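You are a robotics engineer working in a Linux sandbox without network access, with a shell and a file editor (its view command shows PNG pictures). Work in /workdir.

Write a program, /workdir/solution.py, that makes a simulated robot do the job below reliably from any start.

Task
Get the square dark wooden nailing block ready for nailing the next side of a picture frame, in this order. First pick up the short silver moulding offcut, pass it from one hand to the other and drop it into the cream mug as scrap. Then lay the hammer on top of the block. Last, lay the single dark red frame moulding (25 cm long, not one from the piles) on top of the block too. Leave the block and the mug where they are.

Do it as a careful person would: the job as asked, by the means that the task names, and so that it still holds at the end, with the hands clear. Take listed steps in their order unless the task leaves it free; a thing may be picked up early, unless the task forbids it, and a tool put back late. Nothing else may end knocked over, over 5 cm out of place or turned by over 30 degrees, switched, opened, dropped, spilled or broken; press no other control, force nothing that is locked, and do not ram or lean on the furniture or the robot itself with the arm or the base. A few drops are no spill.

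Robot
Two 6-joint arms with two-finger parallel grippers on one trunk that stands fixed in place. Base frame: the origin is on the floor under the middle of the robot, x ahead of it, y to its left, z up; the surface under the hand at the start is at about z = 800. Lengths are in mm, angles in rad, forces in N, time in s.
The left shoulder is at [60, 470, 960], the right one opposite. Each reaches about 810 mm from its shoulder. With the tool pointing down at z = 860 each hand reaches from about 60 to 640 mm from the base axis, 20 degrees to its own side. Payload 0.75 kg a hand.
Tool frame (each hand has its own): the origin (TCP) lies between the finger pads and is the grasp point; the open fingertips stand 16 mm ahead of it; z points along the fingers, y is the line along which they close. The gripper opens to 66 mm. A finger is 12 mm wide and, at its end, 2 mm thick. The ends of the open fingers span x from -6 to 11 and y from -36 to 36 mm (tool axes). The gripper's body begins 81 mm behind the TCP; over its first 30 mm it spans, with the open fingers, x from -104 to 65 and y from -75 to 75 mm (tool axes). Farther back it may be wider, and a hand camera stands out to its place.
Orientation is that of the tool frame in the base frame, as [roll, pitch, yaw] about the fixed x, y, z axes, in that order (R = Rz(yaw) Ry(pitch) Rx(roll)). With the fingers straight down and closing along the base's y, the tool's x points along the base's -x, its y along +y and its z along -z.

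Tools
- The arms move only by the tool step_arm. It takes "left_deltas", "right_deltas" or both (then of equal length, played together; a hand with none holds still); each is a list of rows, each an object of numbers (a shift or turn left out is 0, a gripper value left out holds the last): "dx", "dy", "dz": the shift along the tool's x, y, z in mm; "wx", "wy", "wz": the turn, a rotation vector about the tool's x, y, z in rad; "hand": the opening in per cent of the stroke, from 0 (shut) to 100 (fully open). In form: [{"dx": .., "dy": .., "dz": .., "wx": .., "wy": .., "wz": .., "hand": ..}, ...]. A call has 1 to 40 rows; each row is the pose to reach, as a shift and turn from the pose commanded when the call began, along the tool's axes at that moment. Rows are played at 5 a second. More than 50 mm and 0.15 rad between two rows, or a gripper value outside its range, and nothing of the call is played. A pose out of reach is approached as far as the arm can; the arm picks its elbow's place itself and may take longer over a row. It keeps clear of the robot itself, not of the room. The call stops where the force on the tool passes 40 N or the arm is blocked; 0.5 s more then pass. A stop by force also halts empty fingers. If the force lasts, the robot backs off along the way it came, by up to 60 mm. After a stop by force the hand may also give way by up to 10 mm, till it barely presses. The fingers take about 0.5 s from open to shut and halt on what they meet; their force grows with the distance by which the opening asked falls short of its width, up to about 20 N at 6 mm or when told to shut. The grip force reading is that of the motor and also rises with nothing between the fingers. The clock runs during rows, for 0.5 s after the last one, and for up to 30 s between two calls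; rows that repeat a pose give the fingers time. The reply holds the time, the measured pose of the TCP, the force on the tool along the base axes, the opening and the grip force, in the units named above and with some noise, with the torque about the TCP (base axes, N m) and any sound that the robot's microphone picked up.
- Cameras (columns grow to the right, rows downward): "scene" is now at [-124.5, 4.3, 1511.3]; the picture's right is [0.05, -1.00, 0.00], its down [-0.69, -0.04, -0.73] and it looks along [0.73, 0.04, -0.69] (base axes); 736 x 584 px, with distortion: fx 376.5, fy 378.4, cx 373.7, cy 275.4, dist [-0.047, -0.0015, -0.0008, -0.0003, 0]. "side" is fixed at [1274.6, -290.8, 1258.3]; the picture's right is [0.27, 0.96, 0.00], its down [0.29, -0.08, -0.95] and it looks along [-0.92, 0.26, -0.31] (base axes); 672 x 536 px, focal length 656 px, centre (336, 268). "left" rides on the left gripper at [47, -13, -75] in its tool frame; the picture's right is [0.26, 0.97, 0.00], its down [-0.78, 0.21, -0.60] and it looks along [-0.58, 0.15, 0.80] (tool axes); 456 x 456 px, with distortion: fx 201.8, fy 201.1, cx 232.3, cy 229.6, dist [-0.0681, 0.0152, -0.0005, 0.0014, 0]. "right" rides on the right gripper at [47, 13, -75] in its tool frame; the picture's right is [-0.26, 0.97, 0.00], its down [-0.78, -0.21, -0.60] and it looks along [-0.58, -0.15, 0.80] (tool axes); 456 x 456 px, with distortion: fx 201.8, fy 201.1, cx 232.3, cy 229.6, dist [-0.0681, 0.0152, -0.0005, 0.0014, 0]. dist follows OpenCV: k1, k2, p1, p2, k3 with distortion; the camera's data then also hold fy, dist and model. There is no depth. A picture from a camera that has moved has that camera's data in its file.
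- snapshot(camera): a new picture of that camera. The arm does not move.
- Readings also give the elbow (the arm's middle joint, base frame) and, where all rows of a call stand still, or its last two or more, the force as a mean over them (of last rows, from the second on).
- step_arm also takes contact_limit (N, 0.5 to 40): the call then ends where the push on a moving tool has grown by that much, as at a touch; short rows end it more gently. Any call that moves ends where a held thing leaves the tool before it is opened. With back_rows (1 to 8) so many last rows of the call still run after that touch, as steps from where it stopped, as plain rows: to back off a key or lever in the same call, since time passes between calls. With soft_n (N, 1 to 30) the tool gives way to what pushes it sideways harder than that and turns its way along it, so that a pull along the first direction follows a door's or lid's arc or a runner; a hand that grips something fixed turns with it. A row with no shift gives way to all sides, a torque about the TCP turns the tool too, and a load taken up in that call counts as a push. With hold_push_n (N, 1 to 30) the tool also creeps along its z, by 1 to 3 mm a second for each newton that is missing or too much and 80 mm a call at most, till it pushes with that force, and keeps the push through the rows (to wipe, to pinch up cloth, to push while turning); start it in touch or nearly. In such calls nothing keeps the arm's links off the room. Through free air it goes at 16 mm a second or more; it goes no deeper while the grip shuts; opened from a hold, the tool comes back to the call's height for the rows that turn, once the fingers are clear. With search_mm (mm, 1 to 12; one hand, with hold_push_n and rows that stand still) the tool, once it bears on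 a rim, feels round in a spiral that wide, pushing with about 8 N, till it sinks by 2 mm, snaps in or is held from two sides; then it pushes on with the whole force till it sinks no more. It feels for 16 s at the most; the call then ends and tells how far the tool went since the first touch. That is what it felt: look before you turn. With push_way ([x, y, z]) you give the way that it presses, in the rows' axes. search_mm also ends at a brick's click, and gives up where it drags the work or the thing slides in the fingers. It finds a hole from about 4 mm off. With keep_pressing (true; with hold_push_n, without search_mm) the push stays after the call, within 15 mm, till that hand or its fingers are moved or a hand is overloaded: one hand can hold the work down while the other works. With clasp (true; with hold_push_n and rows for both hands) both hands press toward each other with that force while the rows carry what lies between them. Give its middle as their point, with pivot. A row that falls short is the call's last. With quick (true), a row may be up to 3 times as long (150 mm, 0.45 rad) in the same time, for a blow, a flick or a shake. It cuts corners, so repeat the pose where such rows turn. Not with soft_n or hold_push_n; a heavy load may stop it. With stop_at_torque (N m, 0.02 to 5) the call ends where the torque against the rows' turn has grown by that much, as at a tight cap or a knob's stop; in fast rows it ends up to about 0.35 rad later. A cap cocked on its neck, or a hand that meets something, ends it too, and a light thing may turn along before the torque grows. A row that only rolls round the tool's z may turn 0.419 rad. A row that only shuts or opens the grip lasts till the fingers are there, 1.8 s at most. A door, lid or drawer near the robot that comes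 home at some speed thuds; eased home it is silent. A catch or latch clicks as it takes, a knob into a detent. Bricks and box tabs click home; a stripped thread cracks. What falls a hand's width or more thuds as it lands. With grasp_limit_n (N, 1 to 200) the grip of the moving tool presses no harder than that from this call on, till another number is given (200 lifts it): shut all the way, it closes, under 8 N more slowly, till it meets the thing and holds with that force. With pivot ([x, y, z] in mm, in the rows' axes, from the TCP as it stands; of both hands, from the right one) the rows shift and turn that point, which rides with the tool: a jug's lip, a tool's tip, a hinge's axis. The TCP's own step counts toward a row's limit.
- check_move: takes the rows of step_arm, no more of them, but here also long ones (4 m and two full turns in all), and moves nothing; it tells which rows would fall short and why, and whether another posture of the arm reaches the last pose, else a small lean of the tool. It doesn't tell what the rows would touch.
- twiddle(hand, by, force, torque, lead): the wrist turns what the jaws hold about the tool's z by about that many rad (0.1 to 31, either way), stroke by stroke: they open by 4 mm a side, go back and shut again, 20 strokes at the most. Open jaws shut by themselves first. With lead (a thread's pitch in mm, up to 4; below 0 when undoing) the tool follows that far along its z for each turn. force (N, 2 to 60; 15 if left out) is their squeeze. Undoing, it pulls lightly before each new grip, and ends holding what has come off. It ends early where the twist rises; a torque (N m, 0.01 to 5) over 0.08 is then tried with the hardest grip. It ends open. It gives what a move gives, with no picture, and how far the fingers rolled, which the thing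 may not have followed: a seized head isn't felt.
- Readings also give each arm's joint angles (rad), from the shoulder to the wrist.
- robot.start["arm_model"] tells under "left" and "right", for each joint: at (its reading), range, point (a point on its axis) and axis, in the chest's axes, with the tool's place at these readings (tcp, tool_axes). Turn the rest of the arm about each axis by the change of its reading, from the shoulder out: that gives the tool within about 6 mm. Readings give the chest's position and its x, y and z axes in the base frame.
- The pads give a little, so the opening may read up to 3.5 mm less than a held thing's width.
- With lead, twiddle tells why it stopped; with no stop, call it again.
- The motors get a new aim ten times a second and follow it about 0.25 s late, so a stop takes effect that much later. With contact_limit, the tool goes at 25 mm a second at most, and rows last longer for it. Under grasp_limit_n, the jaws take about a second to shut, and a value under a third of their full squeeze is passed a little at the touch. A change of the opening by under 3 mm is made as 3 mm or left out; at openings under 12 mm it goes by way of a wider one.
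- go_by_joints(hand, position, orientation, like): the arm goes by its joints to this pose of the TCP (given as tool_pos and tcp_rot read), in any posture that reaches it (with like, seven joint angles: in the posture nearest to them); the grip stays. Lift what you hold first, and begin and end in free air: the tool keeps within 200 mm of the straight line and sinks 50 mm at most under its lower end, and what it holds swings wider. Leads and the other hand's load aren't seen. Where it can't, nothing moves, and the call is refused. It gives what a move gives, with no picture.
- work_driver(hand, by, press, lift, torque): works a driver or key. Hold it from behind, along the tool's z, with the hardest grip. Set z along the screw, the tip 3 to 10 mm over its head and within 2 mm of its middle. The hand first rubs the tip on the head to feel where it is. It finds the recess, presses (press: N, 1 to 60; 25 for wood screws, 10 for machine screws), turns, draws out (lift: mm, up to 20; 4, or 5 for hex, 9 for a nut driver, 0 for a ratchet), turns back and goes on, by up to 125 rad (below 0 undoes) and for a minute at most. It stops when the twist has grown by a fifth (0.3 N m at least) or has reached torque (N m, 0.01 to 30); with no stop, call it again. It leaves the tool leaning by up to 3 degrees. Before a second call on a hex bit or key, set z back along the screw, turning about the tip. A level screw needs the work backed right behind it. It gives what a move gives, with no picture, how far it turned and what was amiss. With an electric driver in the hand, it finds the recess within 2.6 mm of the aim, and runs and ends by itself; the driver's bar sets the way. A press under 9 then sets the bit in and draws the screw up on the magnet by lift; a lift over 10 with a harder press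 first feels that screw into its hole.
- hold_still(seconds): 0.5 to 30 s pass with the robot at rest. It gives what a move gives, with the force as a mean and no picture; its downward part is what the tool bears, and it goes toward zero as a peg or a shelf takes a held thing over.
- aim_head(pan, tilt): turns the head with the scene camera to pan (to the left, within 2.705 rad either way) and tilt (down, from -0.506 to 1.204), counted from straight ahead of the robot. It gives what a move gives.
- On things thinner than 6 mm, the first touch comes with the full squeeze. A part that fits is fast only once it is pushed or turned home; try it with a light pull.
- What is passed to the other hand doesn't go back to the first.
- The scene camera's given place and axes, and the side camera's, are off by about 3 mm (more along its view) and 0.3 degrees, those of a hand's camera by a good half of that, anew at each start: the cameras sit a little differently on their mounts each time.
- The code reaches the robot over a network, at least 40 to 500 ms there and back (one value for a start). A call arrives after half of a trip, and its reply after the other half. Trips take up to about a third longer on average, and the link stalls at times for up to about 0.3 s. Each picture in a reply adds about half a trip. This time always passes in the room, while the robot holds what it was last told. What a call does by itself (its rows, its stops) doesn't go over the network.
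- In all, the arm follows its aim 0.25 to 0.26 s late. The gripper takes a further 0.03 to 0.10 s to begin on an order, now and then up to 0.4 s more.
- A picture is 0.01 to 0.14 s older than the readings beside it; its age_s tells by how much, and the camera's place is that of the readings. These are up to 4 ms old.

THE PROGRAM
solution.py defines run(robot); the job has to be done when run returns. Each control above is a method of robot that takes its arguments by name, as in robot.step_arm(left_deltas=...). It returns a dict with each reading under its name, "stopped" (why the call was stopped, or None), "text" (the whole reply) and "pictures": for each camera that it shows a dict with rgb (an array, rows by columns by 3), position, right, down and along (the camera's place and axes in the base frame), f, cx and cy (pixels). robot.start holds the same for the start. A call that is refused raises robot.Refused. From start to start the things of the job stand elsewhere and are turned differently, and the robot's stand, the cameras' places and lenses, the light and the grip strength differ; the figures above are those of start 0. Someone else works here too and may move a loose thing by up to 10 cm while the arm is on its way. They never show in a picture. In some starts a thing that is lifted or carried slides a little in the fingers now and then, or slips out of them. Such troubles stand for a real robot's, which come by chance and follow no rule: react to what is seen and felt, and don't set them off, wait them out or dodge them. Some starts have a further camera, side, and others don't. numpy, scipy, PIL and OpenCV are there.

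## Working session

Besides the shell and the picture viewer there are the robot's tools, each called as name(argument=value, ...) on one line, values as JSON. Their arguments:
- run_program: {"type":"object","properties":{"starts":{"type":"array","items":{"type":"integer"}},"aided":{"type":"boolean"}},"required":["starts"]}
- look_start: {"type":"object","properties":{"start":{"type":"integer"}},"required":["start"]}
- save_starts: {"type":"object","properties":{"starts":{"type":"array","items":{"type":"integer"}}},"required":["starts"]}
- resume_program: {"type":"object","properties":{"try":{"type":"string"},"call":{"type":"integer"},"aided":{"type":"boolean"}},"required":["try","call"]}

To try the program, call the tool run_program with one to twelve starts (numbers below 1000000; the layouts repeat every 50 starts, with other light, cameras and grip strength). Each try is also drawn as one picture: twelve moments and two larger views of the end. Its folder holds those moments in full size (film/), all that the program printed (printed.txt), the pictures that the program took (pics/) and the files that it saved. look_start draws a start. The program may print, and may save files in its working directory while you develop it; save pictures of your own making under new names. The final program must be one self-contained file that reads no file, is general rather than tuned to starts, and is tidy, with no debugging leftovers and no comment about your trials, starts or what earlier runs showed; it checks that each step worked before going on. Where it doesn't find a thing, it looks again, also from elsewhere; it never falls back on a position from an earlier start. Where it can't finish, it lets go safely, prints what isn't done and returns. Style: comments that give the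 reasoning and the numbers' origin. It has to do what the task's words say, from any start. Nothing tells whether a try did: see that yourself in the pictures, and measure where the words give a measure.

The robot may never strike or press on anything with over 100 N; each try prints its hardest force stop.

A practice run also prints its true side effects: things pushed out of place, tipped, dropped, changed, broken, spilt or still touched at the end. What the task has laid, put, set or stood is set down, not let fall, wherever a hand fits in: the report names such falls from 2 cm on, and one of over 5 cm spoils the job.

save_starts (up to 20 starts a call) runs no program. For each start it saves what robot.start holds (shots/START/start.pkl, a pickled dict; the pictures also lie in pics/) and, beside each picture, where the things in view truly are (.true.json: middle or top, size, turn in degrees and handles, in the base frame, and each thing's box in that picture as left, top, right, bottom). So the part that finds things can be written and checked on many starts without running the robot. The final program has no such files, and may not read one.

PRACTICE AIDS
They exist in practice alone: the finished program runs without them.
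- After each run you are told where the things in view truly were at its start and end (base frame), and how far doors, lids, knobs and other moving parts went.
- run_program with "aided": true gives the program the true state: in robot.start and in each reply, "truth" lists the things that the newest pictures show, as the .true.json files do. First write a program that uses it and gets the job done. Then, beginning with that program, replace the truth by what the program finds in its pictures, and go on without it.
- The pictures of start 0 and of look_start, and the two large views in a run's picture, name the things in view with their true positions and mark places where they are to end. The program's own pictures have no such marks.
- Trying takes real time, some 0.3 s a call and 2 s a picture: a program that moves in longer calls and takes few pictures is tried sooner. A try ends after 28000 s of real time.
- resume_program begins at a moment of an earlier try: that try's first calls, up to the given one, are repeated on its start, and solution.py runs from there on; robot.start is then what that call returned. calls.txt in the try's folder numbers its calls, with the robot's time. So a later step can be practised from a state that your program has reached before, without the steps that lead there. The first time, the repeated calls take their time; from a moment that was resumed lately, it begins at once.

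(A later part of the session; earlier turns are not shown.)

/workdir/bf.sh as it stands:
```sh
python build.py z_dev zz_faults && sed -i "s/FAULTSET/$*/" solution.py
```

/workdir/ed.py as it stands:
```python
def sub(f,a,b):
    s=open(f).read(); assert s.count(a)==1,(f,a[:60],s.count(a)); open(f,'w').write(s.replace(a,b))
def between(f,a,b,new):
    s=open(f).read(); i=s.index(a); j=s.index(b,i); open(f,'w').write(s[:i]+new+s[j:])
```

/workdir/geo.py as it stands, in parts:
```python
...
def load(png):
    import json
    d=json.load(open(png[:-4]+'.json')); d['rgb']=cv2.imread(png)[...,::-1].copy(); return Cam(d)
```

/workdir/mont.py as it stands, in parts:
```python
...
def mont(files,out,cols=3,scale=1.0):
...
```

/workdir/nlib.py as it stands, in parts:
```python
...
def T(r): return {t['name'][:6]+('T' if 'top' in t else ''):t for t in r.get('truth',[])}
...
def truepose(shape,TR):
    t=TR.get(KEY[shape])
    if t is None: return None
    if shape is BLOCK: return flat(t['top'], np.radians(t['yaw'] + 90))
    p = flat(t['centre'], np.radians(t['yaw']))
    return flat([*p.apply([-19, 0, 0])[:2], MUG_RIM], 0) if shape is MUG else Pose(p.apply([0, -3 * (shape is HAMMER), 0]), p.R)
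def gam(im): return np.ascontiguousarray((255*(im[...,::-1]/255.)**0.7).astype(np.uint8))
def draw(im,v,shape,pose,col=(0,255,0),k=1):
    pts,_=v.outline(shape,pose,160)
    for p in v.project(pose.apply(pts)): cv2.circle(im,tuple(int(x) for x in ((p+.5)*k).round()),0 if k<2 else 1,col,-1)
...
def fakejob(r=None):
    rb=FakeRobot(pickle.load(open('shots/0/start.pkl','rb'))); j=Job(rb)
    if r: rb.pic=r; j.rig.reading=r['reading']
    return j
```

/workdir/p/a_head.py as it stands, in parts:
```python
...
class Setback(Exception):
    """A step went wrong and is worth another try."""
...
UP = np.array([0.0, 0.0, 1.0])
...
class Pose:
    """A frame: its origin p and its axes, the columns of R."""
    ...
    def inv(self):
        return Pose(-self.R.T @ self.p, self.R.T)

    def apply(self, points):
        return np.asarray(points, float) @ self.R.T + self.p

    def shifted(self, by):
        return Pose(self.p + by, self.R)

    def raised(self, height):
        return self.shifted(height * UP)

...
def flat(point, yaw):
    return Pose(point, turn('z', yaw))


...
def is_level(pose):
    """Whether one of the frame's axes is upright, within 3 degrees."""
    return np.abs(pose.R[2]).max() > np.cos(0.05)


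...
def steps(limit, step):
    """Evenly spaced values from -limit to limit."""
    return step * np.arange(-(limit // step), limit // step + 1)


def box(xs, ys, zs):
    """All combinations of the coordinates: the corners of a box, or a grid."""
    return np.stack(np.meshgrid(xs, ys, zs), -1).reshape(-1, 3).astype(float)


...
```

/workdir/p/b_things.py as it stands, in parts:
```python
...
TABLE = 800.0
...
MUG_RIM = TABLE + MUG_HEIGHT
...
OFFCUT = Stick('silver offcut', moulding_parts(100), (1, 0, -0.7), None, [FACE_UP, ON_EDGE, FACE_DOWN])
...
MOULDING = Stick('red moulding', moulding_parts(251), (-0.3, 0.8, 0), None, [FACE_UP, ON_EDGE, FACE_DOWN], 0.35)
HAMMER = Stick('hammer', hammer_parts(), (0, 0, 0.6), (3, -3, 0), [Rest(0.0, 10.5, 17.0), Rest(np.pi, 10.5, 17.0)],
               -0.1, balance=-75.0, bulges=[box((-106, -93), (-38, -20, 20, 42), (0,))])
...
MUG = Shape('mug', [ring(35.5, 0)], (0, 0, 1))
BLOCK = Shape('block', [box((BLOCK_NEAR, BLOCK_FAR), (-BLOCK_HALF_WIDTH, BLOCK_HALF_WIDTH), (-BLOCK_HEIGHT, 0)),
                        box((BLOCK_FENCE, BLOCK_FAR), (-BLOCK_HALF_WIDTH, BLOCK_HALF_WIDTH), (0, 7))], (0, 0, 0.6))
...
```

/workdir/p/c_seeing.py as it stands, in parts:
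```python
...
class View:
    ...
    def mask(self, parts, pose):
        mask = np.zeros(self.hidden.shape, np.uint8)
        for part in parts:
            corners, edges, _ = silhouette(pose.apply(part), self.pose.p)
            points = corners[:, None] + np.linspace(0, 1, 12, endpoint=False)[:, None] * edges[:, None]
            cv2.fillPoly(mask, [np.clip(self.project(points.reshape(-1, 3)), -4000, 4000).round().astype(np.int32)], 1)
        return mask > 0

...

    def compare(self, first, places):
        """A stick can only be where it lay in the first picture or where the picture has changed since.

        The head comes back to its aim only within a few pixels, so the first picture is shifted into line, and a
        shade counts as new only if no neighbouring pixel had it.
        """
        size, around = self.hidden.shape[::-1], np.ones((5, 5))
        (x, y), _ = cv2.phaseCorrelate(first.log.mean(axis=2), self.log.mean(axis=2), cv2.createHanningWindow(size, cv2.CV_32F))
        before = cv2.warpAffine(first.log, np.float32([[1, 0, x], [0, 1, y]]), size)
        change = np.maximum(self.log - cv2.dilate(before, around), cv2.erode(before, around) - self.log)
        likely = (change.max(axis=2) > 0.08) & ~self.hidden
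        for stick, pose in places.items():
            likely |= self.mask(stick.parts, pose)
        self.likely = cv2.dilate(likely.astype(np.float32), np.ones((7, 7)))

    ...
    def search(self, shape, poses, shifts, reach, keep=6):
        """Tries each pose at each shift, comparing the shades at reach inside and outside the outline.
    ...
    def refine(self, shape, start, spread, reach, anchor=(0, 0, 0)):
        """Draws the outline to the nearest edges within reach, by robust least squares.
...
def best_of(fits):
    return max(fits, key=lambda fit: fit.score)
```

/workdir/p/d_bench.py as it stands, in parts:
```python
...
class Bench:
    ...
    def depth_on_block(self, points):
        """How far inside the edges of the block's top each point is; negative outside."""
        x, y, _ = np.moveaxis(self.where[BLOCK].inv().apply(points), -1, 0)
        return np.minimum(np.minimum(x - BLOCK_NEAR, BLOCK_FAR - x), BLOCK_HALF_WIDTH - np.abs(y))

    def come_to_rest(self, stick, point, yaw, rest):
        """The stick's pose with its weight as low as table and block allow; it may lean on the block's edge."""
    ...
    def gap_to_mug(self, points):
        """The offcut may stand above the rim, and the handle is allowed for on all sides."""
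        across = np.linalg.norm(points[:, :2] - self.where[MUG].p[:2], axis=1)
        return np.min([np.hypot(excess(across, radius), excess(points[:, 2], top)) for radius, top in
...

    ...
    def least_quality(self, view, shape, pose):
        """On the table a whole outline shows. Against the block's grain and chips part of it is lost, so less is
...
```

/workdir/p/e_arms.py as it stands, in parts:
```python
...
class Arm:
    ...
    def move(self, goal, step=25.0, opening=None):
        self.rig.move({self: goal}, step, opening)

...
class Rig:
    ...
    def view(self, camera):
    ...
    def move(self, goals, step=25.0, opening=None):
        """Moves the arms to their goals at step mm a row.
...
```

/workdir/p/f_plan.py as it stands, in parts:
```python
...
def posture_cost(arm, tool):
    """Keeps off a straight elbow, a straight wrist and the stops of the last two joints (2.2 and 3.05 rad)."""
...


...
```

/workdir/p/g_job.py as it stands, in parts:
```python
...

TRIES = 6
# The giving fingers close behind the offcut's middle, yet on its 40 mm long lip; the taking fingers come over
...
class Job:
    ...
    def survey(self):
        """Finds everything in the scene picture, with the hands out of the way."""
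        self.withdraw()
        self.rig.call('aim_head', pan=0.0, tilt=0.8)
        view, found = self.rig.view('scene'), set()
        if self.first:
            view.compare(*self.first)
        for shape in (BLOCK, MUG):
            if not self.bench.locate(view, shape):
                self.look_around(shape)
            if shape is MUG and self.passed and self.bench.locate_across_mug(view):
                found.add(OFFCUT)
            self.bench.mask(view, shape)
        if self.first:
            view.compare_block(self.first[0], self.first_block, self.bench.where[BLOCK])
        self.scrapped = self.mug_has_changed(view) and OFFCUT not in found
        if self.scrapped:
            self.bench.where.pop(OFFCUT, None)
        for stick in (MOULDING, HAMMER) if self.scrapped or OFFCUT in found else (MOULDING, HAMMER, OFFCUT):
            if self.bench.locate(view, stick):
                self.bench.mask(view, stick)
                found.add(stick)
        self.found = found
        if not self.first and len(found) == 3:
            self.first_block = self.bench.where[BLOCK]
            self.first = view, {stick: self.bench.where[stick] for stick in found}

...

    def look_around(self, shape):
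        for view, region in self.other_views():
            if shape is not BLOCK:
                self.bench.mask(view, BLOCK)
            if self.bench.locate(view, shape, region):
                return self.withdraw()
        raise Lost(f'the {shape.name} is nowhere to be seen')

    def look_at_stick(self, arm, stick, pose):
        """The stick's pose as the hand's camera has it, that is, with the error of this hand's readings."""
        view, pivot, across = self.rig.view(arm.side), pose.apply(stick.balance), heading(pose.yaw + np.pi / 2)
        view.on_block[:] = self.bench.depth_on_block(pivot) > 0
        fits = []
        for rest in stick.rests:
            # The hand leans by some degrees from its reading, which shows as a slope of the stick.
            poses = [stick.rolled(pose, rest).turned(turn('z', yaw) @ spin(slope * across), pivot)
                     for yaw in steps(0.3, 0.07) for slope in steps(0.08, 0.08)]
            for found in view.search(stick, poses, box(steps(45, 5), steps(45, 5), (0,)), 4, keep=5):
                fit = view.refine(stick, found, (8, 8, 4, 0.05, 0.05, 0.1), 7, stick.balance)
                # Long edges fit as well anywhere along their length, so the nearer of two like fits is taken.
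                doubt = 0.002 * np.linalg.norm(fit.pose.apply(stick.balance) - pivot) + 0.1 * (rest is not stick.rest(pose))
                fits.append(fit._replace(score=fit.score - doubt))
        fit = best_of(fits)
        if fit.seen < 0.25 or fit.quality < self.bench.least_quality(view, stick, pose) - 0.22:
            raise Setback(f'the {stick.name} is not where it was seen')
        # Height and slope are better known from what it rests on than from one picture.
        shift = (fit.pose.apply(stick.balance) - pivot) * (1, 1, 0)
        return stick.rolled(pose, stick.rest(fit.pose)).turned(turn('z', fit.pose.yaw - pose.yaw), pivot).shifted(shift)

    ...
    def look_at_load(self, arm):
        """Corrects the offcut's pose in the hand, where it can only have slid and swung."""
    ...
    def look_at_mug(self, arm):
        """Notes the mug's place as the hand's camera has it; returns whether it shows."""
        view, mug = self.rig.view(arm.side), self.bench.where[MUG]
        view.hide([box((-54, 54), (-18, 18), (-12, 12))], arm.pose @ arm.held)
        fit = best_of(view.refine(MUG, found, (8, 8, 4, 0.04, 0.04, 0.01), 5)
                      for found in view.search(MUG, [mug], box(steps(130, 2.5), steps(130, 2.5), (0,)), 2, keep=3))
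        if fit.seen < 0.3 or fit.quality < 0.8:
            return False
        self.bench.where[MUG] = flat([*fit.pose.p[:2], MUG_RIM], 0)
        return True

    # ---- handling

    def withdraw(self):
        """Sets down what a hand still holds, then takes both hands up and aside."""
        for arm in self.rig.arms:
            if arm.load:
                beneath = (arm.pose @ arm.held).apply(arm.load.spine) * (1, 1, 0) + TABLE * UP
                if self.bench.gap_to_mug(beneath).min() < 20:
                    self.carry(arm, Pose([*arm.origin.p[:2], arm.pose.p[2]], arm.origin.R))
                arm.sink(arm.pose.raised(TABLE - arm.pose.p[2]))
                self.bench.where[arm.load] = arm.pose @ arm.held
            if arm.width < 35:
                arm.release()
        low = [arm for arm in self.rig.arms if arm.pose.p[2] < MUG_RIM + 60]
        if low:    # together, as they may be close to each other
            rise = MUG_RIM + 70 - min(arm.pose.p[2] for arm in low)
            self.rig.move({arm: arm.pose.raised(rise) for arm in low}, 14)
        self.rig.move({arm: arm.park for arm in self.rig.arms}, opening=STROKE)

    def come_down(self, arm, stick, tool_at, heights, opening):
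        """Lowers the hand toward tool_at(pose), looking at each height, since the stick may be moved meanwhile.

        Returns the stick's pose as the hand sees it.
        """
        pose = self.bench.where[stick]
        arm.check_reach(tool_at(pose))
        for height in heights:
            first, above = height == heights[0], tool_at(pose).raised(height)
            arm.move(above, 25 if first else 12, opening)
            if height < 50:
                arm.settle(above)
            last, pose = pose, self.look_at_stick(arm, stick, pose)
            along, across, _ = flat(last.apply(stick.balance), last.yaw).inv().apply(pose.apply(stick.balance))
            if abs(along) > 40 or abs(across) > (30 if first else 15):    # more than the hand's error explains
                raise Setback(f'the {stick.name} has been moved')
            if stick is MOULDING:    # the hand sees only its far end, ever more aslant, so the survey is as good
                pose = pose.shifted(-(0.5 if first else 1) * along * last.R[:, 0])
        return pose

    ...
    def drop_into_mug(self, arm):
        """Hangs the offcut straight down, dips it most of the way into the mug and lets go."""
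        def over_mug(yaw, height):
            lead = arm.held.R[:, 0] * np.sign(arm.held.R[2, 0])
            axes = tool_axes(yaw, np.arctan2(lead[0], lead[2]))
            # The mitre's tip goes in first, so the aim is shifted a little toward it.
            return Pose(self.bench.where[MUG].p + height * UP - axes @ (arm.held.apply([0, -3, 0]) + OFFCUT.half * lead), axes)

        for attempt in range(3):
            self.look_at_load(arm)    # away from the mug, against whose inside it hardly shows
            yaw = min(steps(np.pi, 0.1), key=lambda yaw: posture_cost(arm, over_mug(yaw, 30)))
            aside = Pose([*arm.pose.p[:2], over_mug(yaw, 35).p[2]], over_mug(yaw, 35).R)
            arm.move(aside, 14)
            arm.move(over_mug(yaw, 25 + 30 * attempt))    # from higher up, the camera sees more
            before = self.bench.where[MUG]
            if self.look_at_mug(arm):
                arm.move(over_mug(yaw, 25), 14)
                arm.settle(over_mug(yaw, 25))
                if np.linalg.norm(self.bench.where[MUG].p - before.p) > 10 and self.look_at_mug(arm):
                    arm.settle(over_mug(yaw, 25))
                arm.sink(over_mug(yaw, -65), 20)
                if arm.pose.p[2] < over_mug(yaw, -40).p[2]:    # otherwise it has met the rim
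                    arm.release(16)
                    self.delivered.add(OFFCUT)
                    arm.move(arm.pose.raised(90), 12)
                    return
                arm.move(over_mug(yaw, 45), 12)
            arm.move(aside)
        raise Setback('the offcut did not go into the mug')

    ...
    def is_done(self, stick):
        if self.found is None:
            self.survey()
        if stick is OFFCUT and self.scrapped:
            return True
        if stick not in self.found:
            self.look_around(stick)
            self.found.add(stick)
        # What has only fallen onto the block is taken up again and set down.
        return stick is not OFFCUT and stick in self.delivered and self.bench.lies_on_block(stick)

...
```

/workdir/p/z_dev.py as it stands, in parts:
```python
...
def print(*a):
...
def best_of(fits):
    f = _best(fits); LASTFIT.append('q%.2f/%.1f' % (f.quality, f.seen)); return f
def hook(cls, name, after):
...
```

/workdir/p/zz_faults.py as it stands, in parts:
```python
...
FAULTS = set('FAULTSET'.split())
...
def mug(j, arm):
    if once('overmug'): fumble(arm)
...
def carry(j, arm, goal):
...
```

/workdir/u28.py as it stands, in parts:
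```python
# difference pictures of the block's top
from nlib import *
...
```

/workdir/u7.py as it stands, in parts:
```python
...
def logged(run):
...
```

```bash
cd /workdir && python - <<'EOF'
from ed import *
g='p/g_job.py'
sub(g,"TRIES = 6","TRIES = 8")
between(g,"        fit = best_of(view.refine(MUG, found, (8, 8, 4, 0.04, 0.04, 0.01), 5)","    # ---- handling",'''        fits = [view.refine(MUG, found, (8, 8, 4, 0.04, 0.04, 0.01), 5)
                for found in view.search(MUG, [mug], box(steps(130, 2.5), steps(130, 2.5), (0,)), 2, keep=4)]
        # Fingers and load may hide most of the rim. A short arc will do, but only where the mug is expected.
        fits = [fit for fit in fits
                if fit.quality > 0.8 and fit.seen > (0.1 if np.linalg.norm(fit.pose.p - mug.p) < 25 else 0.3)]
        if fits:
            self.bench.where[MUG] = flat([*best_of(fits).pose.p[:2], MUG_RIM], 0)
        return bool(fits)

''')
sub(g,'''        """Sets down what a hand still holds, then takes both hands up and aside."""
        for arm in self.rig.arms:
            if arm.load:
                beneath = (arm.pose @ arm.held).apply(arm.load.spine) * (1, 1, 0) + TABLE * UP
                if self.bench.gap_to_mug(beneath).min() < 20:
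                    self.carry(arm, Pose([*arm.origin.p[:2], arm.pose.p[2]], arm.origin.R))
                arm.sink''','''        """Puts back what a hand still holds, then takes both hands up and aside."""
        for arm in self.rig.arms:
            if arm.load:
                origin, arm.origin = arm.origin, None    # if the way back fails, the next try sets it down on the spot
                if origin:
                    self.carry(arm, Pose([*origin.p[:2], max(arm.pose.p[2], origin.p[2])], origin.R))
                arm.sink''')
sub(g,'''        for attempt in range(3):
            self.look_at_load(arm)    # away from the mug, against whose inside it hardly shows
            yaw = min(steps(np.pi, 0.1), key=lambda yaw: posture_cost(arm, over_mug(yaw, 30)))
            aside = Pose([*arm.pose.p[:2], over_mug(yaw, 35).p[2]], over_mug(yaw, 35).R)
''','''        def on_the_spot(yaw):
            return Pose([*arm.pose.p[:2], over_mug(yaw, 35).p[2]], over_mug(yaw, 35).R)

        for attempt in range(3):
            self.look_at_load(arm)    # away from the mug, against whose inside it hardly shows
            yaw = min(steps(np.pi, 0.1),
                      key=lambda yaw: posture_cost(arm, over_mug(yaw, 30)) + posture_cost(arm, on_the_spot(yaw)))
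            aside = on_the_spot(yaw)
''')
sub(g,'''            if shape is not BLOCK:
                self.bench.mask(view, BLOCK)
''','''            for other in known:
                self.bench.mask(view, other)
''')
sub(g,"    def look_around(self, shape):\n",'''    def look_around(self, shape, known):
        """Looks for the shape from elsewhere, taking none of the known things for it."""
''')
sub(g,"                self.look_around(shape)\n","                self.look_around(shape, [] if shape is BLOCK else [BLOCK])\n")
sub(g,"            self.look_around(stick)\n","            self.look_around(stick, [BLOCK, MUG, *self.found])\n")
sub(g,"        view.on_block[:] = self.bench.depth_on_block(pivot) > 0\n","""        flat_on_table = pose.p[2] < TABLE + 16 and is_level(pose)
        if not flat_on_table:
            view.mark_block_roughly(self.bench.where[BLOCK])
""")
sub(g,"""            if abs(along) > 40 or abs(across) > (30 if first else 15):    # more than the hand's error explains
                raise Setback(f'the {stick.name} has been moved')
            if stick is MOULDING:    # the hand sees only its far end, ever more aslant, so the survey is as good
                pose = pose.shifted(-(0.5 if first else 1) * along * last.R[:, 0])
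""","""            if abs(along) > 40 or abs(across) > (30 if first else 15):    # more than the hand's error explains
                raise Setback(f'the {stick.name} has been moved')
            if stick is MOULDING:    # the hand sees only its far end, ever more aslant, so the survey is as good
                pose = pose.shifted(-(0.5 if first else 1) * along * last.R[:, 0])
""")
sub('p/c_seeing.py',"    def compare(self, first, places):",'''    def mark_block_roughly(self, block):
        """The same for a hand's camera, which is too far off its reading to hide the block's sides."""
        self.on_block = self.mask(BLOCK.parts, block)
        self.hidden |= cv2.morphologyEx(np.uint8(self.on_block), cv2.MORPH_GRADIENT, np.ones((3, 3))) > 0

    def compare(self, first, places):''')
open('p/zz_faults.py','a').write('''_done = Job.is_done
def done(j, stick):
    if stick is OFFCUT and 'skip' in FAULTS: j.survey() if j.found is None else 0; return True
    return _done(j, stick)
Job.is_done = done
''')
EOF
cat u8.py
```

```text
# replay the close looks of logged picks
from u7 import *
import nlib
Q=[]; _b=nlib.best_of
def bo(f):
    f=_b(f); Q.append(f); return f
nlib.best_of=bo
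def sequences(run):
    seq=[]; TR={}
    for n,tag,c,r in logged(run):
        if tag!='look_at_stick' and seq: yield seq,S,TR0; seq=[]
        if tag=='survey': TR0=T(r)
        if tag=='look_at_stick':
            if not seq:
                p=np.array(r['reading'][c+'_tool_pos']); S=min((s for s in (OFFCUT,HAMMER,MOULDING) if KEY[s] in TR0),key=lambda s:np.linalg.norm((truepose(s,TR0).apply(s.balance)-p)[:2]))
            seq.append((n,c,r))
if __name__=='__main__':
  want={'h':HAMMER,'m':MOULDING,'o':OFFCUT}[sys.argv[2]]
  for d in sorted(glob.glob('runs/'+sys.argv[1])):
    if '011_start14' in d: continue
    for seq,S,TR in sequences(d[5:]):
        if S is not want or TR[KEY[S]]['tilt']>5: continue
        j=fakejob(); j.bench.where[BLOCK]=truepose(BLOCK,TR); pose=truepose(S,TR); line=''
        for i,(n,c,r) in enumerate(seq):
            j.rig.robot.pic=r; j.rig.reading=r['reading']; arm=j.rig.arms[c=='right']; t=truepose(S,T(r)) or truepose(S,TR)
            mv=np.linalg.norm(t.p-truepose(S,TR).p)
            try: pose=j.look_at_stick(arm,S,pose,*([i==0] if len(sys.argv)>3 else []))
            except Setback: line+=' | LOST q%.2f'%Q[-1].quality+(' MOVED%.0f'%mv)*int(mv>3); break
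            e=t.inv().apply(pose.apply(S.balance))-S.balance
            line+=' | %3.0f %3.0f q%.2f'%(*e[:2],Q[-1].quality)+' ROLL'*(S.rest(pose) is not S.rests[0])+(' MOVED%.0f'%mv)*int(mv>3)
        print(d[5:].replace('_start','/'),seq[0][0],line,flush=True)
```

```bash
cd /workdir && python - <<'EOF'
from ed import *
g='p/g_job.py'
sub(g,'''                    self.carry(arm, Pose([*origin.p[:2], max(arm.pose.p[2], origin.p[2])], origin.R))
''','''                    arm.move(arm.pose.raised(80), 12)    # out of the mug, or off the block
                    self.carry(arm, Pose([*origin.p[:2], arm.pose.p[2]], origin.R))
''')
EOF
cat > u34.py <<'EOF'
# close looks at sticks that touch the block, started from the truth
from u28 import *
import nlib
Q=[]; _b=nlib.best_of
def bo(f):
    f=_b(f); Q.append(f); return f
nlib.best_of=bo
o=[]
for run in sys.argv[1:]:
  TR={}
  for n,tag,c,r in logged(run):
    TR.update(T(r))
    if tag!='look_at_stick': continue
    p=np.array(r['reading'][c+'_tool_pos']); S=min((HAMMER,MOULDING),key=lambda s:np.linalg.norm((truepose(s,TR).apply(s.balance)-p)[:2]))
    t=truepose(S,TR)
    if t.p[2]<817 or np.linalg.norm((t.apply(S.balance)-p)[:2])>80: continue
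    j=fakejob(r); j.bench.where[BLOCK]=truepose(BLOCK,TR); arm=j.rig.arms[c=='right']
    pose=j.bench.come_to_rest(S,t.p,t.yaw,S.rests[0])
    for _ in range(3): pose=j.bench.come_to_rest(S,t.p+(t.p-pose.p)*(1,1,0),t.yaw,S.rests[0])
    try: j.look_at_stick(arm,S,pose); ok=''
    except Setback: ok='LOST'
    f=Q[-1]; e=pose.inv().apply(f.pose.apply(S.balance))-S.balance
    print(run,n,S.name,'z',pose.p[2].round(),t.p[2],e.round(),'q%.2f/%.1f'%(f.quality,f.seen),ok)
    im=gam(r['pictures'][c]['rgb']); v=j.rig.view(c); draw(im,v,S,pose,(255,0,0)); draw(im,v,S,f.pose); cv2.putText(im,str(n),(3,14),0,0.5,(0,255,0),1); o.append(im[:300])
mont(o,'v/m.png',4,1)
EOF
python u34.py 018_start51 016_start25
```

```text
018_start51 129 hammer z 849.0 857.0 [ 9.  1. -4.] q0.53/0.6 
018_start51 131 hammer z 849.0 857.0 [ 0. -2. -3.] q0.52/1.0 
018_start51 137 hammer z 849.0 857.0 [ 3.  1. -1.] q0.68/0.6 
018_start51 139 hammer z 849.0 857.0 [14. -1. -3.] q0.56/0.8 
018_start51 145 hammer z 849.0 857.0 [  8. -13.  -3.] q0.62/0.8 
018_start51 147 hammer z 849.0 857.0 [-3. -9. -3.] q0.70/1.0 
018_start51 153 hammer z 849.0 857.0 [ 6. -1. -2.] q0.74/0.5 
018_start51 155 hammer z 849.0 857.0 [-4. -1.  1.] q0.68/0.5 
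018_start51 160 hammer z 849.0 857.0 [ 2. -2. -2.] q0.57/0.7 
018_start51 166 hammer z 849.0 857.0 [ 13. -15.  -5.] q0.72/0.7 
016_start25 96 hammer z 840.0 841.0 [ 3. -3. -1.] q0.91/0.6 
016_start25 105 hammer z 840.0 841.0 [35. -3.  1.] q0.67/0.7 
016_start25 107 hammer z 840.0 841.0 [ 1. -3. -2.] q0.86/0.5 
016_start25 112 hammer z 840.0 841.0 [-0. -2.  0.] q0.82/0.6 
016_start25 122 hammer z 840.0 841.0 [ 3. -9. -3.] q0.72/0.9 
016_start25 131 hammer z 840.0 841.0 [ 2. -3. -2.] q0.89/0.8 
016_start25 133 hammer z 840.0 841.0 [ 2. -3. -3.] q0.86/0.6 
016_start25 136 hammer z 840.0 841.0 [ 1. -2. -1.] q0.82/0.6 
016_start25 194 red moulding z 839.0 849.0 [-6. -4. -1.] q0.96/0.9 
016_start25 210 red moulding z 839.0 849.0 [-2. -4.  1.] q0.94/1.0 
```

View /workdir/v/m.png

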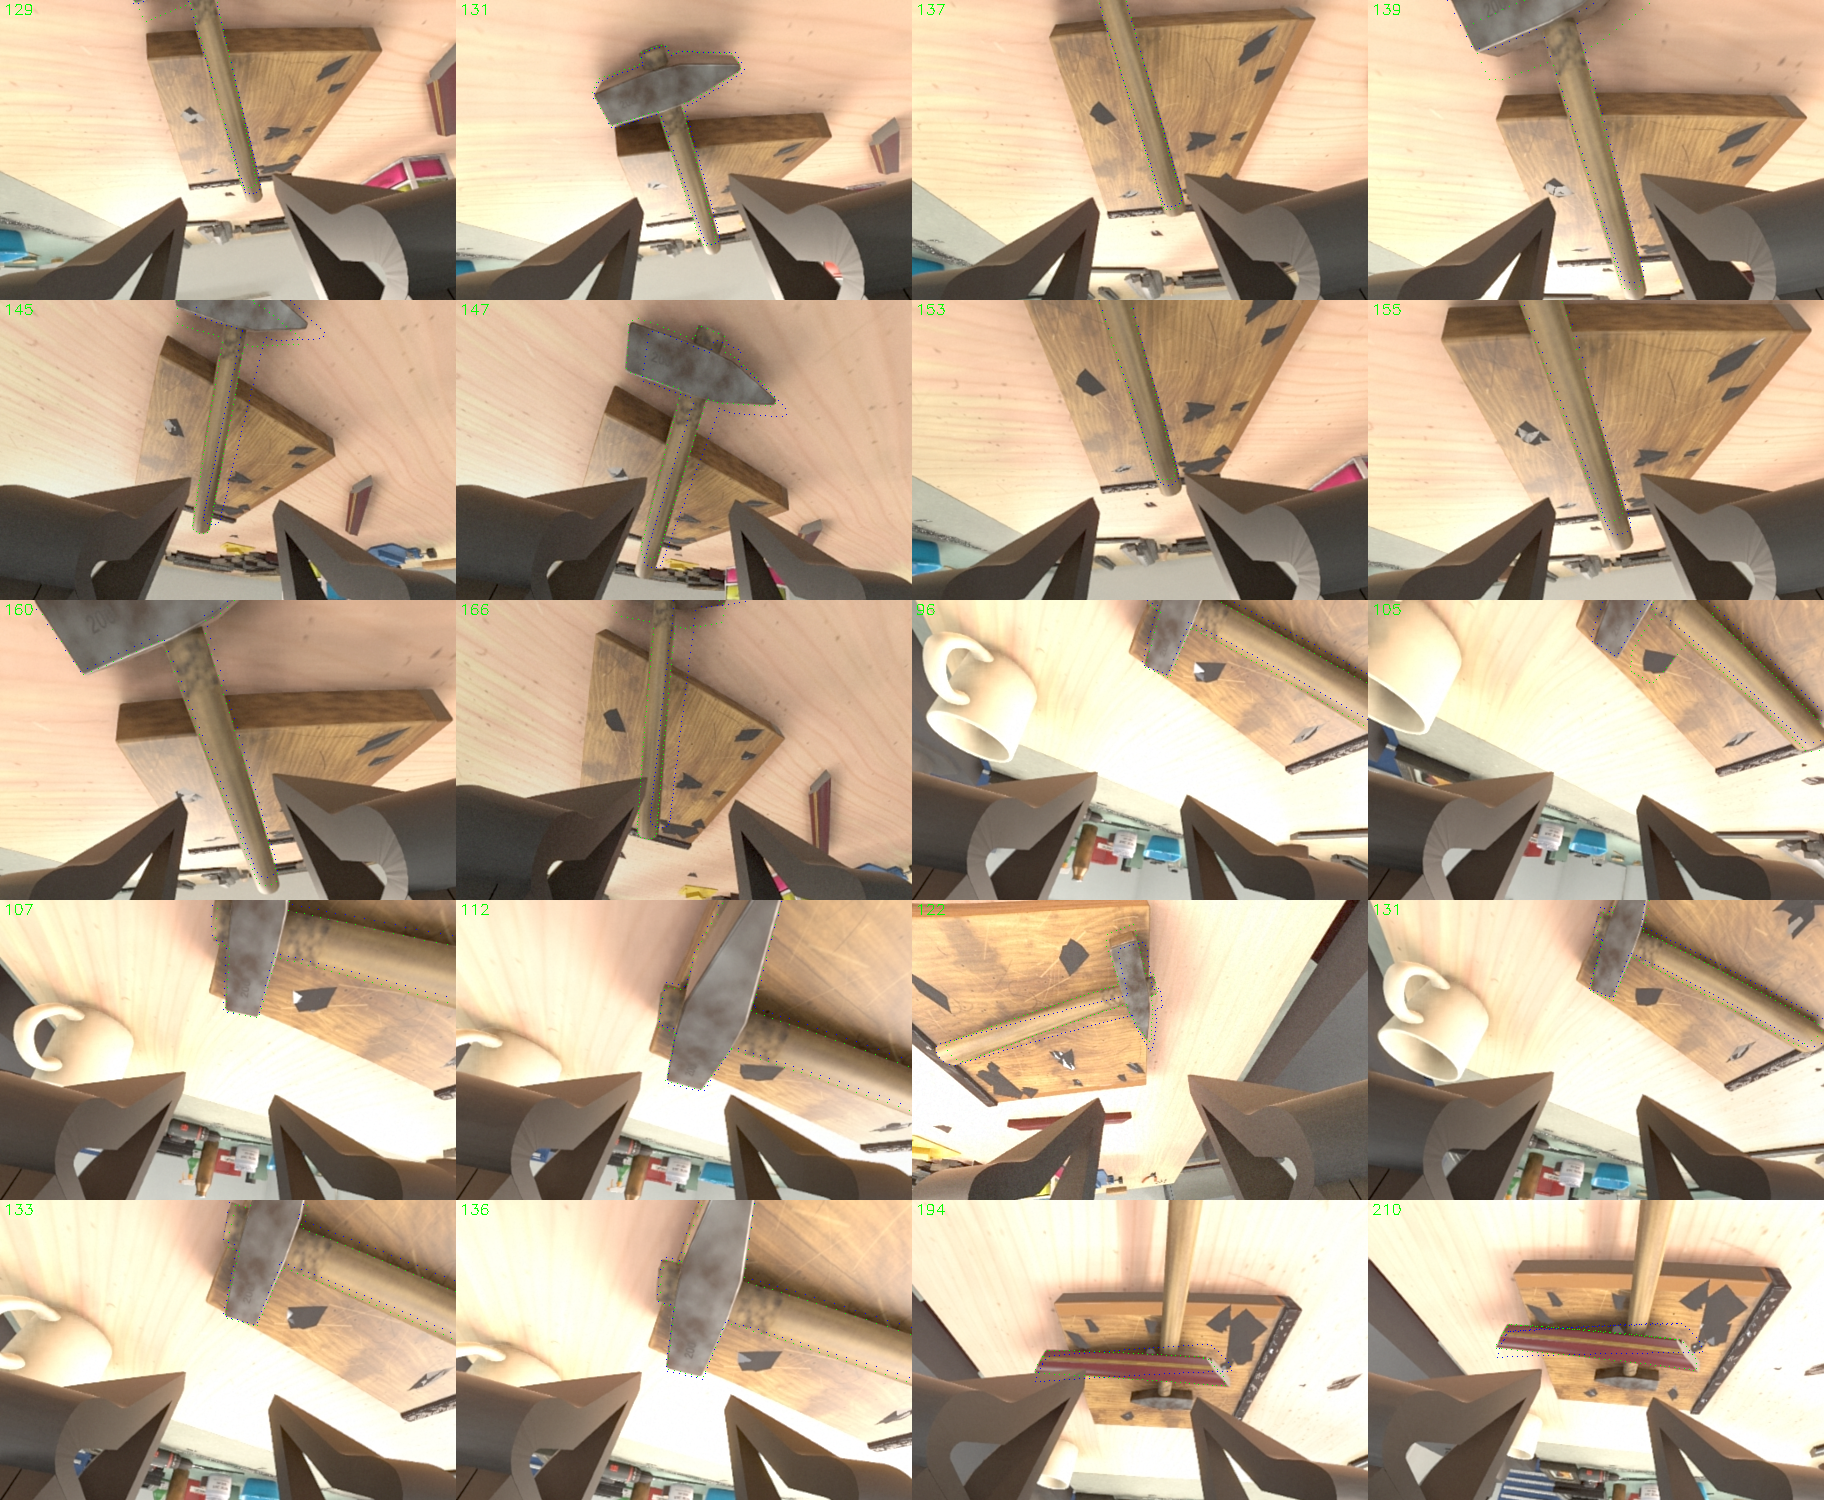

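```bash
cd /workdir && python - <<'EOF'
from ed import *
g='p/g_job.py'
sub(g,"        if fit.seen < 0.25 or fit.quality < self.bench.least_quality(view, stick, pose) - 0.22:\n","        if fit.seen < 0.25 or fit.quality < (0.6 if flat_on_table else 0.42):    # wood shows poorly against wood\n")
sub('p/zz_faults.py',"    return _done(j, stick)\n","    if stick is not OFFCUT and 'only' in FAULTS: return True\n    return _done(j, stick)\n")
EOF
sh bf.sh skip edge_ham edge_red
```

```text
(no output)
```

run_program(starts=[52,60,66,77], aided=true)

```text
start 52: the program ran to its end; ended at 379 s after 207 calls; force stops 4, the hardest at 53 N; side effects: none; picture: runs/019_start52/film.png
truly, at the start (base frame, mm): silver moulding offcut middle [385.0, 401.0, 809.0], turned -63.0 degrees; mug middle [423.0, -420.0, 847.0], turned -28.0 degrees; hammer middle [628.0, -242.0, 810.0], turned -18.0 degrees; nailing block top [522.0, 50.0, 830.0], turned -91.0 degrees; twenty-five centimetre red frame moulding middle [531.0, 279.0, 809.0], turned -12.0 degrees; nailing block middle [530.0, 50.0, 818.0], turned -90.0 degrees
truly, at the end (base frame, mm): silver moulding offcut middle [385.0, 401.0, 809.0], turned -63.0 degrees; mug middle [423.0, -420.0, 847.0], turned -28.0 degrees; hammer middle [519.0, 49.0, 840.0], turned 8.0 degrees; nailing block top [521.0, 52.0, 830.0], turned -91.0 degrees; twenty-five centimetre red frame moulding middle [475.0, 118.0, 839.0], turned 2.0 degrees; drill speed switch middle [423.0, -537.0, 826.0], slid to 0.0 (shut 0.0, open 10.0); cordless drill middle [423.0, -610.0, 825.0], turned -3.0 degrees; charcoal picture frame middle [294.0, -624.0, 827.0], turned -92.0 degrees; drill trigger middle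 [448.0, -607.0, 825.0], slid to -0.0 (shut 0.0, open 8.0); black picture frame middle [292.0, -622.0, 809.0], turned -90.0 degrees; drill clutch ring middle [487.0, -568.0, 825.0], turned to -0.0 degrees (shut 0.0, open 288.0); drill chuck middle [520.0, -570.0, 824.0], turned to -0.0 degrees (shut 0.0, open 360.0); rear battery catch middle [386.0, -699.0, 826.0], turned to -0.0 degrees (shut 0.0, open 10.0); drill battery middle [414.0, -699.0, 825.0], turned -3.0 degrees; black spacer strip middle [566.0, -670.0, 803.0], turned -161.0 degrees; black spacer strip middle [582.0, -655.0, 803.0], turned -161.0 degrees
truly, parts that move: drill speed switch slides from 0 (shut) to 10 (open) mm: 0 at the start, 0 to 0 on the way, 0 at the end; drill trigger slides from 0 (shut) to 8 (open) mm: -0 at the start, -0 to -0 on the way, -0 at the end; drill clutch ring turns from 0 (shut) to 288 (open) degrees: -0 at the start, -0 to -0 on the way, -0 at the end; drill chuck turns from 0 (shut) to 360 (open) degrees: -0 at the start, -0 to -0 on the way, -0 at the end; rear battery catch turns from 0 (shut) to 10 (open) degrees: -0 at the start, -0 to -0 on the way, -0 at the end; front clamp screw turns from 0 (shut) to 1440 (open) degrees: 0 at the start, 0 to 0 on the way, 0 at the end; red mini drawer slides from 0 (shut) to 88 (open) mm: 0 at the start, 0 to 0 on the way, 0 at the end; blue mini drawer slides from 0 (shut) to 88 (open) mm: -0 at the start, -0 to -0 on the way, -0 at the end
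[10] Setback: the hammer has been moved.
[27] FAULT edge_ham
[31] Setback: the hammer slipped in the right hand.
[85] FAULT edge_red
[89] Setback: the red moulding slipped in the left hand.
[103] !! come_down ['stops so far: 1, the hardest at 46 N', 'stopped in row 2 (left hand): the force on the tool passed its limit at 46 N (the readings are from after the ']
[103] Setback: stopped in row 2 (left hand): the force on the tool passed its limit at 46 N (the readings are from after the stop); the commanded pose is now the measured one.
[116] !! come_down ['stops so far: 2, the hardest at 53 N', 'stopped in row 2 (left hand): the force on the tool passed its limit at 53 N (the readings are from after the ']
[116] Setback: stopped in row 2 (left hand): the force on the tool passed its limit at 53 N (the readings are from after the stop); the commanded pose is now the measured one.
[126] Setback: the red moulding has been moved.
[134] Setback: the red moulding has been moved.
[150] !! come_down ['stops so far: 3, the hardest at 53 N', 'stopped in row 2 (left hand): the force on the tool passed its limit at 44 N (the readings are from after the ']
[150] Setback: stopped in row 2 (left hand): the force on the tool passed its limit at 44 N (the readings are from after the stop); the commanded pose is now the measured one.
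[164] !! come_down ['stops so far: 4, the hardest at 53 N', 'stopped in row 2 (left hand): the force on the tool passed its limit at 40 N (the readings are from after the ']
[164] Setback: stopped in row 2 (left hand): the force on the tool passed its limit at 40 N (the readings are from after the stop); the commanded pose is now the measured one.
[207] Done.
[207] t 378.8 cpu 74

start 60: the program ran to its end; ended at 325 s after 169 calls; force stops 0; side effects: none; picture: runs/019_start60/film.png
truly, at the start (base frame, mm): silver moulding offcut middle [259.0, 279.0, 809.0], turned 121.0 degrees; mug middle [370.0, -372.0, 847.0], turned 101.0 degrees; hammer middle [601.0, -332.0, 810.0], turned -113.0 degrees; nailing block top [522.0, 0.0, 830.0], turned -91.0 degrees; twenty-five centimetre red frame moulding middle [447.0, 274.0, 809.0], turned 89.0 degrees; nailing block middle [530.0, 0.0, 818.0], turned -90.0 degrees; drill speed switch middle [423.0, -587.0, 826.0], slid to 0.0 (shut 0.0, open 10.0)
truly, at the end (base frame, mm): silver moulding offcut middle [259.0, 279.0, 809.0], turned 121.0 degrees; mug middle [370.0, -372.0, 847.0], turned 101.0 degrees; hammer middle [501.0, -43.0, 840.0], turned -173.0 degrees; nailing block top [522.0, 0.0, 830.0], turned -91.0 degrees; twenty-five centimetre red frame moulding middle [486.0, 53.0, 839.0], turned -164.0 degrees; drill speed switch middle [423.0, -587.0, 826.0], slid to 0.0 (shut 0.0, open 10.0); cordless drill middle [423.0, -660.0, 825.0], turned -3.0 degrees; charcoal picture frame middle [294.0, -674.0, 827.0], turned -92.0 degrees; drill clutch ring middle [487.0, -618.0, 825.0], turned to -0.0 degrees (shut 0.0, open 288.0); drill trigger middle [448.0, -657.0,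 825.0], slid to -0.0 (shut 0.0, open 8.0); black picture frame middle [292.0, -672.0, 809.0], turned -90.0 degrees; drill chuck middle [520.0, -620.0, 824.0], turned to -0.0 degrees (shut 0.0, open 360.0); rear battery catch middle [386.0, -749.0, 826.0], turned to -0.0 degrees (shut 0.0, open 10.0); drill battery middle [414.0, -749.0, 825.0], turned -3.0 degrees; front clamp screw middle [508.0, 710.0, 823.0], turned to 0.0 degrees (shut 0.0, open 1440.0); front clamp jaw middle [560.0, 710.0, 821.0], slid to 0.0 (shut 0.0, open 12.0)
truly, parts that move: drill speed switch slides from 0 (shut) to 10 (open) mm: 0 at the start, 0 to 0 on the way, 0 at the end; drill clutch ring turns from 0 (shut) to 288 (open) degrees: -0 at the start, -0 to -0 on the way, -0 at the end; drill trigger slides from 0 (shut) to 8 (open) mm: -0 at the start, -0 to -0 on the way, -0 at the end; drill chuck turns from 0 (shut) to 360 (open) degrees: -0 at the start, -0 to -0 on the way, -0 at the end; rear battery catch turns from 0 (shut) to 10 (open) degrees: -0 at the start, -0 to -0 on the way, -0 at the end; front clamp screw turns from 0 (shut) to 1440 (open) degrees: 0 at the start, 0 to 0 on the way, 0 at the end; red mini drawer slides from 0 (shut) to 88 (open) mm: 0 at the start, 0 to 0 on the way, 0 at the end; front clamp jaw slides from 0 (shut) to 12 (open) mm: 0 at the start, 0 to 0 on the way, 0 at the end
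[17] FAULT edge_ham
[21] Setback: the hammer slipped in the right hand.
[28] Setback: the hammer is not where it was seen.
[35] Setback: the hammer is not where it was seen.
[41] Setback: the hammer is not where it was seen.
[60] !! pick ['stopped in row 8 (right hand): the held thing left the tool; the commanded pose is now the measured one']
[60] Setback: the hammer slipped in the right hand.
[78] !! pick ['stopped in row 8 (right hand): the held thing left the tool; the commanded pose is now the measured one']
[78] Setback: the hammer slipped in the right hand.
[129] FAULT edge_red
[133] Setback: the red moulding slipped in the left hand.
[169] Done.
[169] t 325.4 cpu 64

start 66: the program ran to its end; ended at 295 s after 131 calls; force stops 0; side effects: none; picture: runs/019_start66/film.png
truly, at the start (base frame, mm): silver moulding offcut middle [269.0, 320.0, 809.0], turned -124.0 degrees; mug middle [323.0, -171.0, 847.0], turned -180.0 degrees; hammer middle [535.0, -257.0, 810.0], turned -66.0 degrees; nailing block top [522.0, 50.0, 830.0], turned -91.0 degrees; twenty-five centimetre red frame moulding middle [547.0, 369.0, 809.0], turned 158.0 degrees; nailing block middle [530.0, 50.0, 818.0], turned -90.0 degrees
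truly, at the end (base frame, mm): silver moulding offcut middle [269.0, 320.0, 809.0], turned -124.0 degrees; mug middle [323.0, -171.0, 847.0], turned -180.0 degrees; hammer middle [465.0, -17.0, 840.0], turned -159.0 degrees; nailing block top [522.0, 51.0, 830.0], turned -91.0 degrees; twenty-five centimetre red frame moulding middle [484.0, 100.0, 839.0], turned -164.0 degrees; drill speed switch middle [423.0, -537.0, 826.0], slid to 0.0 (shut 0.0, open 10.0); cordless drill middle [423.0, -610.0, 825.0], turned -3.0 degrees; charcoal picture frame middle [294.0, -624.0, 827.0], turned -92.0 degrees; drill trigger middle [448.0, -608.0, 825.0], slid to -0.0 (shut 0.0, open 8.0); black picture frame middle [292.0, -622.0, 809.0], turned -90.0 degrees; drill clutch ring middle [487.0, -568.0, 825.0], turned to -0.0 degrees (shut 0.0, open 288.0); drill chuck middle [520.0, -570.0, 824.0], turned to -0.0 degrees (shut 0.0, open 360.0); rear battery catch middle [385.0, -699.0, 826.0], turned to -0.0 degrees (shut 0.0, open 10.0); drill battery middle [414.0, -699.0, 825.0], turned -3.0 degrees; black spacer strip middle [566.0, -671.0, 803.0], turned -161.0 degrees; black spacer strip middle [581.0, -655.0, 803.0], turned -161.0 degrees
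truly, parts that move: drill speed switch slides from 0 (shut) to 10 (open) mm: 0 at the start, 0 to 0 on the way, 0 at the end; drill trigger slides from 0 (shut) to 8 (open) mm: -0 at the start, -0 to -0 on the way, -0 at the end; drill clutch ring turns from 0 (shut) to 288 (open) degrees: -0 at the start, -0 to -0 on the way, -0 at the end; drill chuck turns from 0 (shut) to 360 (open) degrees: -0 at the start, -0 to -0 on the way, -0 at the end; rear battery catch turns from 0 (shut) to 10 (open) degrees: -0 at the start, -0 to -0 on the way, -0 at the end; front clamp screw turns from 0 (shut) to 1440 (open) degrees: 0 at the start, 0 to 0 on the way, 0 at the end; red mini drawer slides from 0 (shut) to 88 (open) mm: 0 at the start, 0 to 0 on the way, 0 at the end; blue mini drawer slides from 0 (shut) to 88 (open) mm: -0 at the start, -0 to -0 on the way, -0 at the end
[16] FAULT edge_ham
[20] Setback: the hammer slipped in the right hand.
[29] Setback: the hammer is not where it was seen.
[37] Setback: the hammer is not where it was seen.
[90] FAULT edge_red
[94] Setback: the red moulding slipped in the left hand.
[131] Done.
[131] t 294.7 cpu 53

start 77: the program ran to its end; ended at 217 s after 113 calls; force stops 0; side effects: none; picture: runs/019_start77/film.png
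truly, at the start (base frame, mm): silver moulding offcut middle [306.0, 418.0, 809.0], turned -1.0 degrees; mug middle [325.0, -268.0, 847.0], turned 159.0 degrees; hammer middle [561.0, -252.0, 810.0], turned -26.0 degrees; nailing block top [522.0, 50.0, 830.0], turned -91.0 degrees; twenty-five centimetre red frame moulding middle [509.0, 363.0, 809.0], turned 22.0 degrees; nailing block middle [530.0, 50.0, 818.0], turned -90.0 degrees
truly, at the end (base frame, mm): silver moulding offcut middle [306.0, 418.0, 809.0], turned -1.0 degrees; mug middle [325.0, -268.0, 847.0], turned 159.0 degrees; hammer middle [525.0, 16.0, 844.0], turned 8.0 degrees; nailing block top [522.0, 50.0, 830.0], turned -91.0 degrees; twenty-five centimetre red frame moulding middle [483.0, 92.0, 839.0], turned -2.0 degrees; drill speed switch middle [423.0, -537.0, 826.0], slid to 0.0 (shut 0.0, open 10.0); cordless drill middle [423.0, -610.0, 825.0], turned -3.0 degrees; charcoal picture frame middle [294.0, -624.0, 827.0], turned -92.0 degrees; drill trigger middle [448.0, -607.0, 825.0], slid to -0.0 (shut 0.0, open 8.0); black picture frame middle [292.0, -622.0, 809.0], turned -90.0 degrees; drill clutch ring middle [487.0, -568.0, 825.0], turned to -0.0 degrees (shut 0.0, open 288.0); drill chuck middle [520.0, -570.0, 824.0], turned to -0.0 degrees (shut 0.0, open 360.0); rear battery catch middle [386.0, -699.0, 826.0], turned to -0.0 degrees (shut 0.0, open 10.0); drill battery middle [414.0, -699.0, 825.0], turned -3.0 degrees; black spacer strip middle [566.0, -670.0, 803.0], turned -161.0 degrees; black spacer strip middle [582.0, -655.0, 803.0], turned -161.0 degrees
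truly, parts that move: drill speed switch slides from 0 (shut) to 10 (open) mm: 0 at the start, 0 to 0 on the way, 0 at the end; drill trigger slides from 0 (shut) to 8 (open) mm: -0 at the start, -0 to -0 on the way, -0 at the end; drill clutch ring turns from 0 (shut) to 288 (open) degrees: -0 at the start, -0 to -0 on the way, -0 at the end; drill chuck turns from 0 (shut) to 360 (open) degrees: -0 at the start, -0 to -0 on the way, -0 at the end; rear battery catch turns from 0 (shut) to 10 (open) degrees: -0 at the start, -0 to -0 on the way, -0 at the end; front clamp screw turns from 0 (shut) to 1440 (open) degrees: 0 at the start, 0 to 0 on the way, 0 at the end; red mini drawer slides from 0 (shut) to 88 (open) mm: 0 at the start, 0 to 0 on the way, 0 at the end; blue mini drawer slides from 0 (shut) to 88 (open) mm: -0 at the start, -0 to -0 on the way, -0 at the end
[16] FAULT edge_ham
[20] Setback: the hammer slipped in the right hand.
[73] FAULT edge_red
[77] Setback: the red moulding slipped in the left hand.
[113] Done.
[113] t 217.0 cpu 37
```

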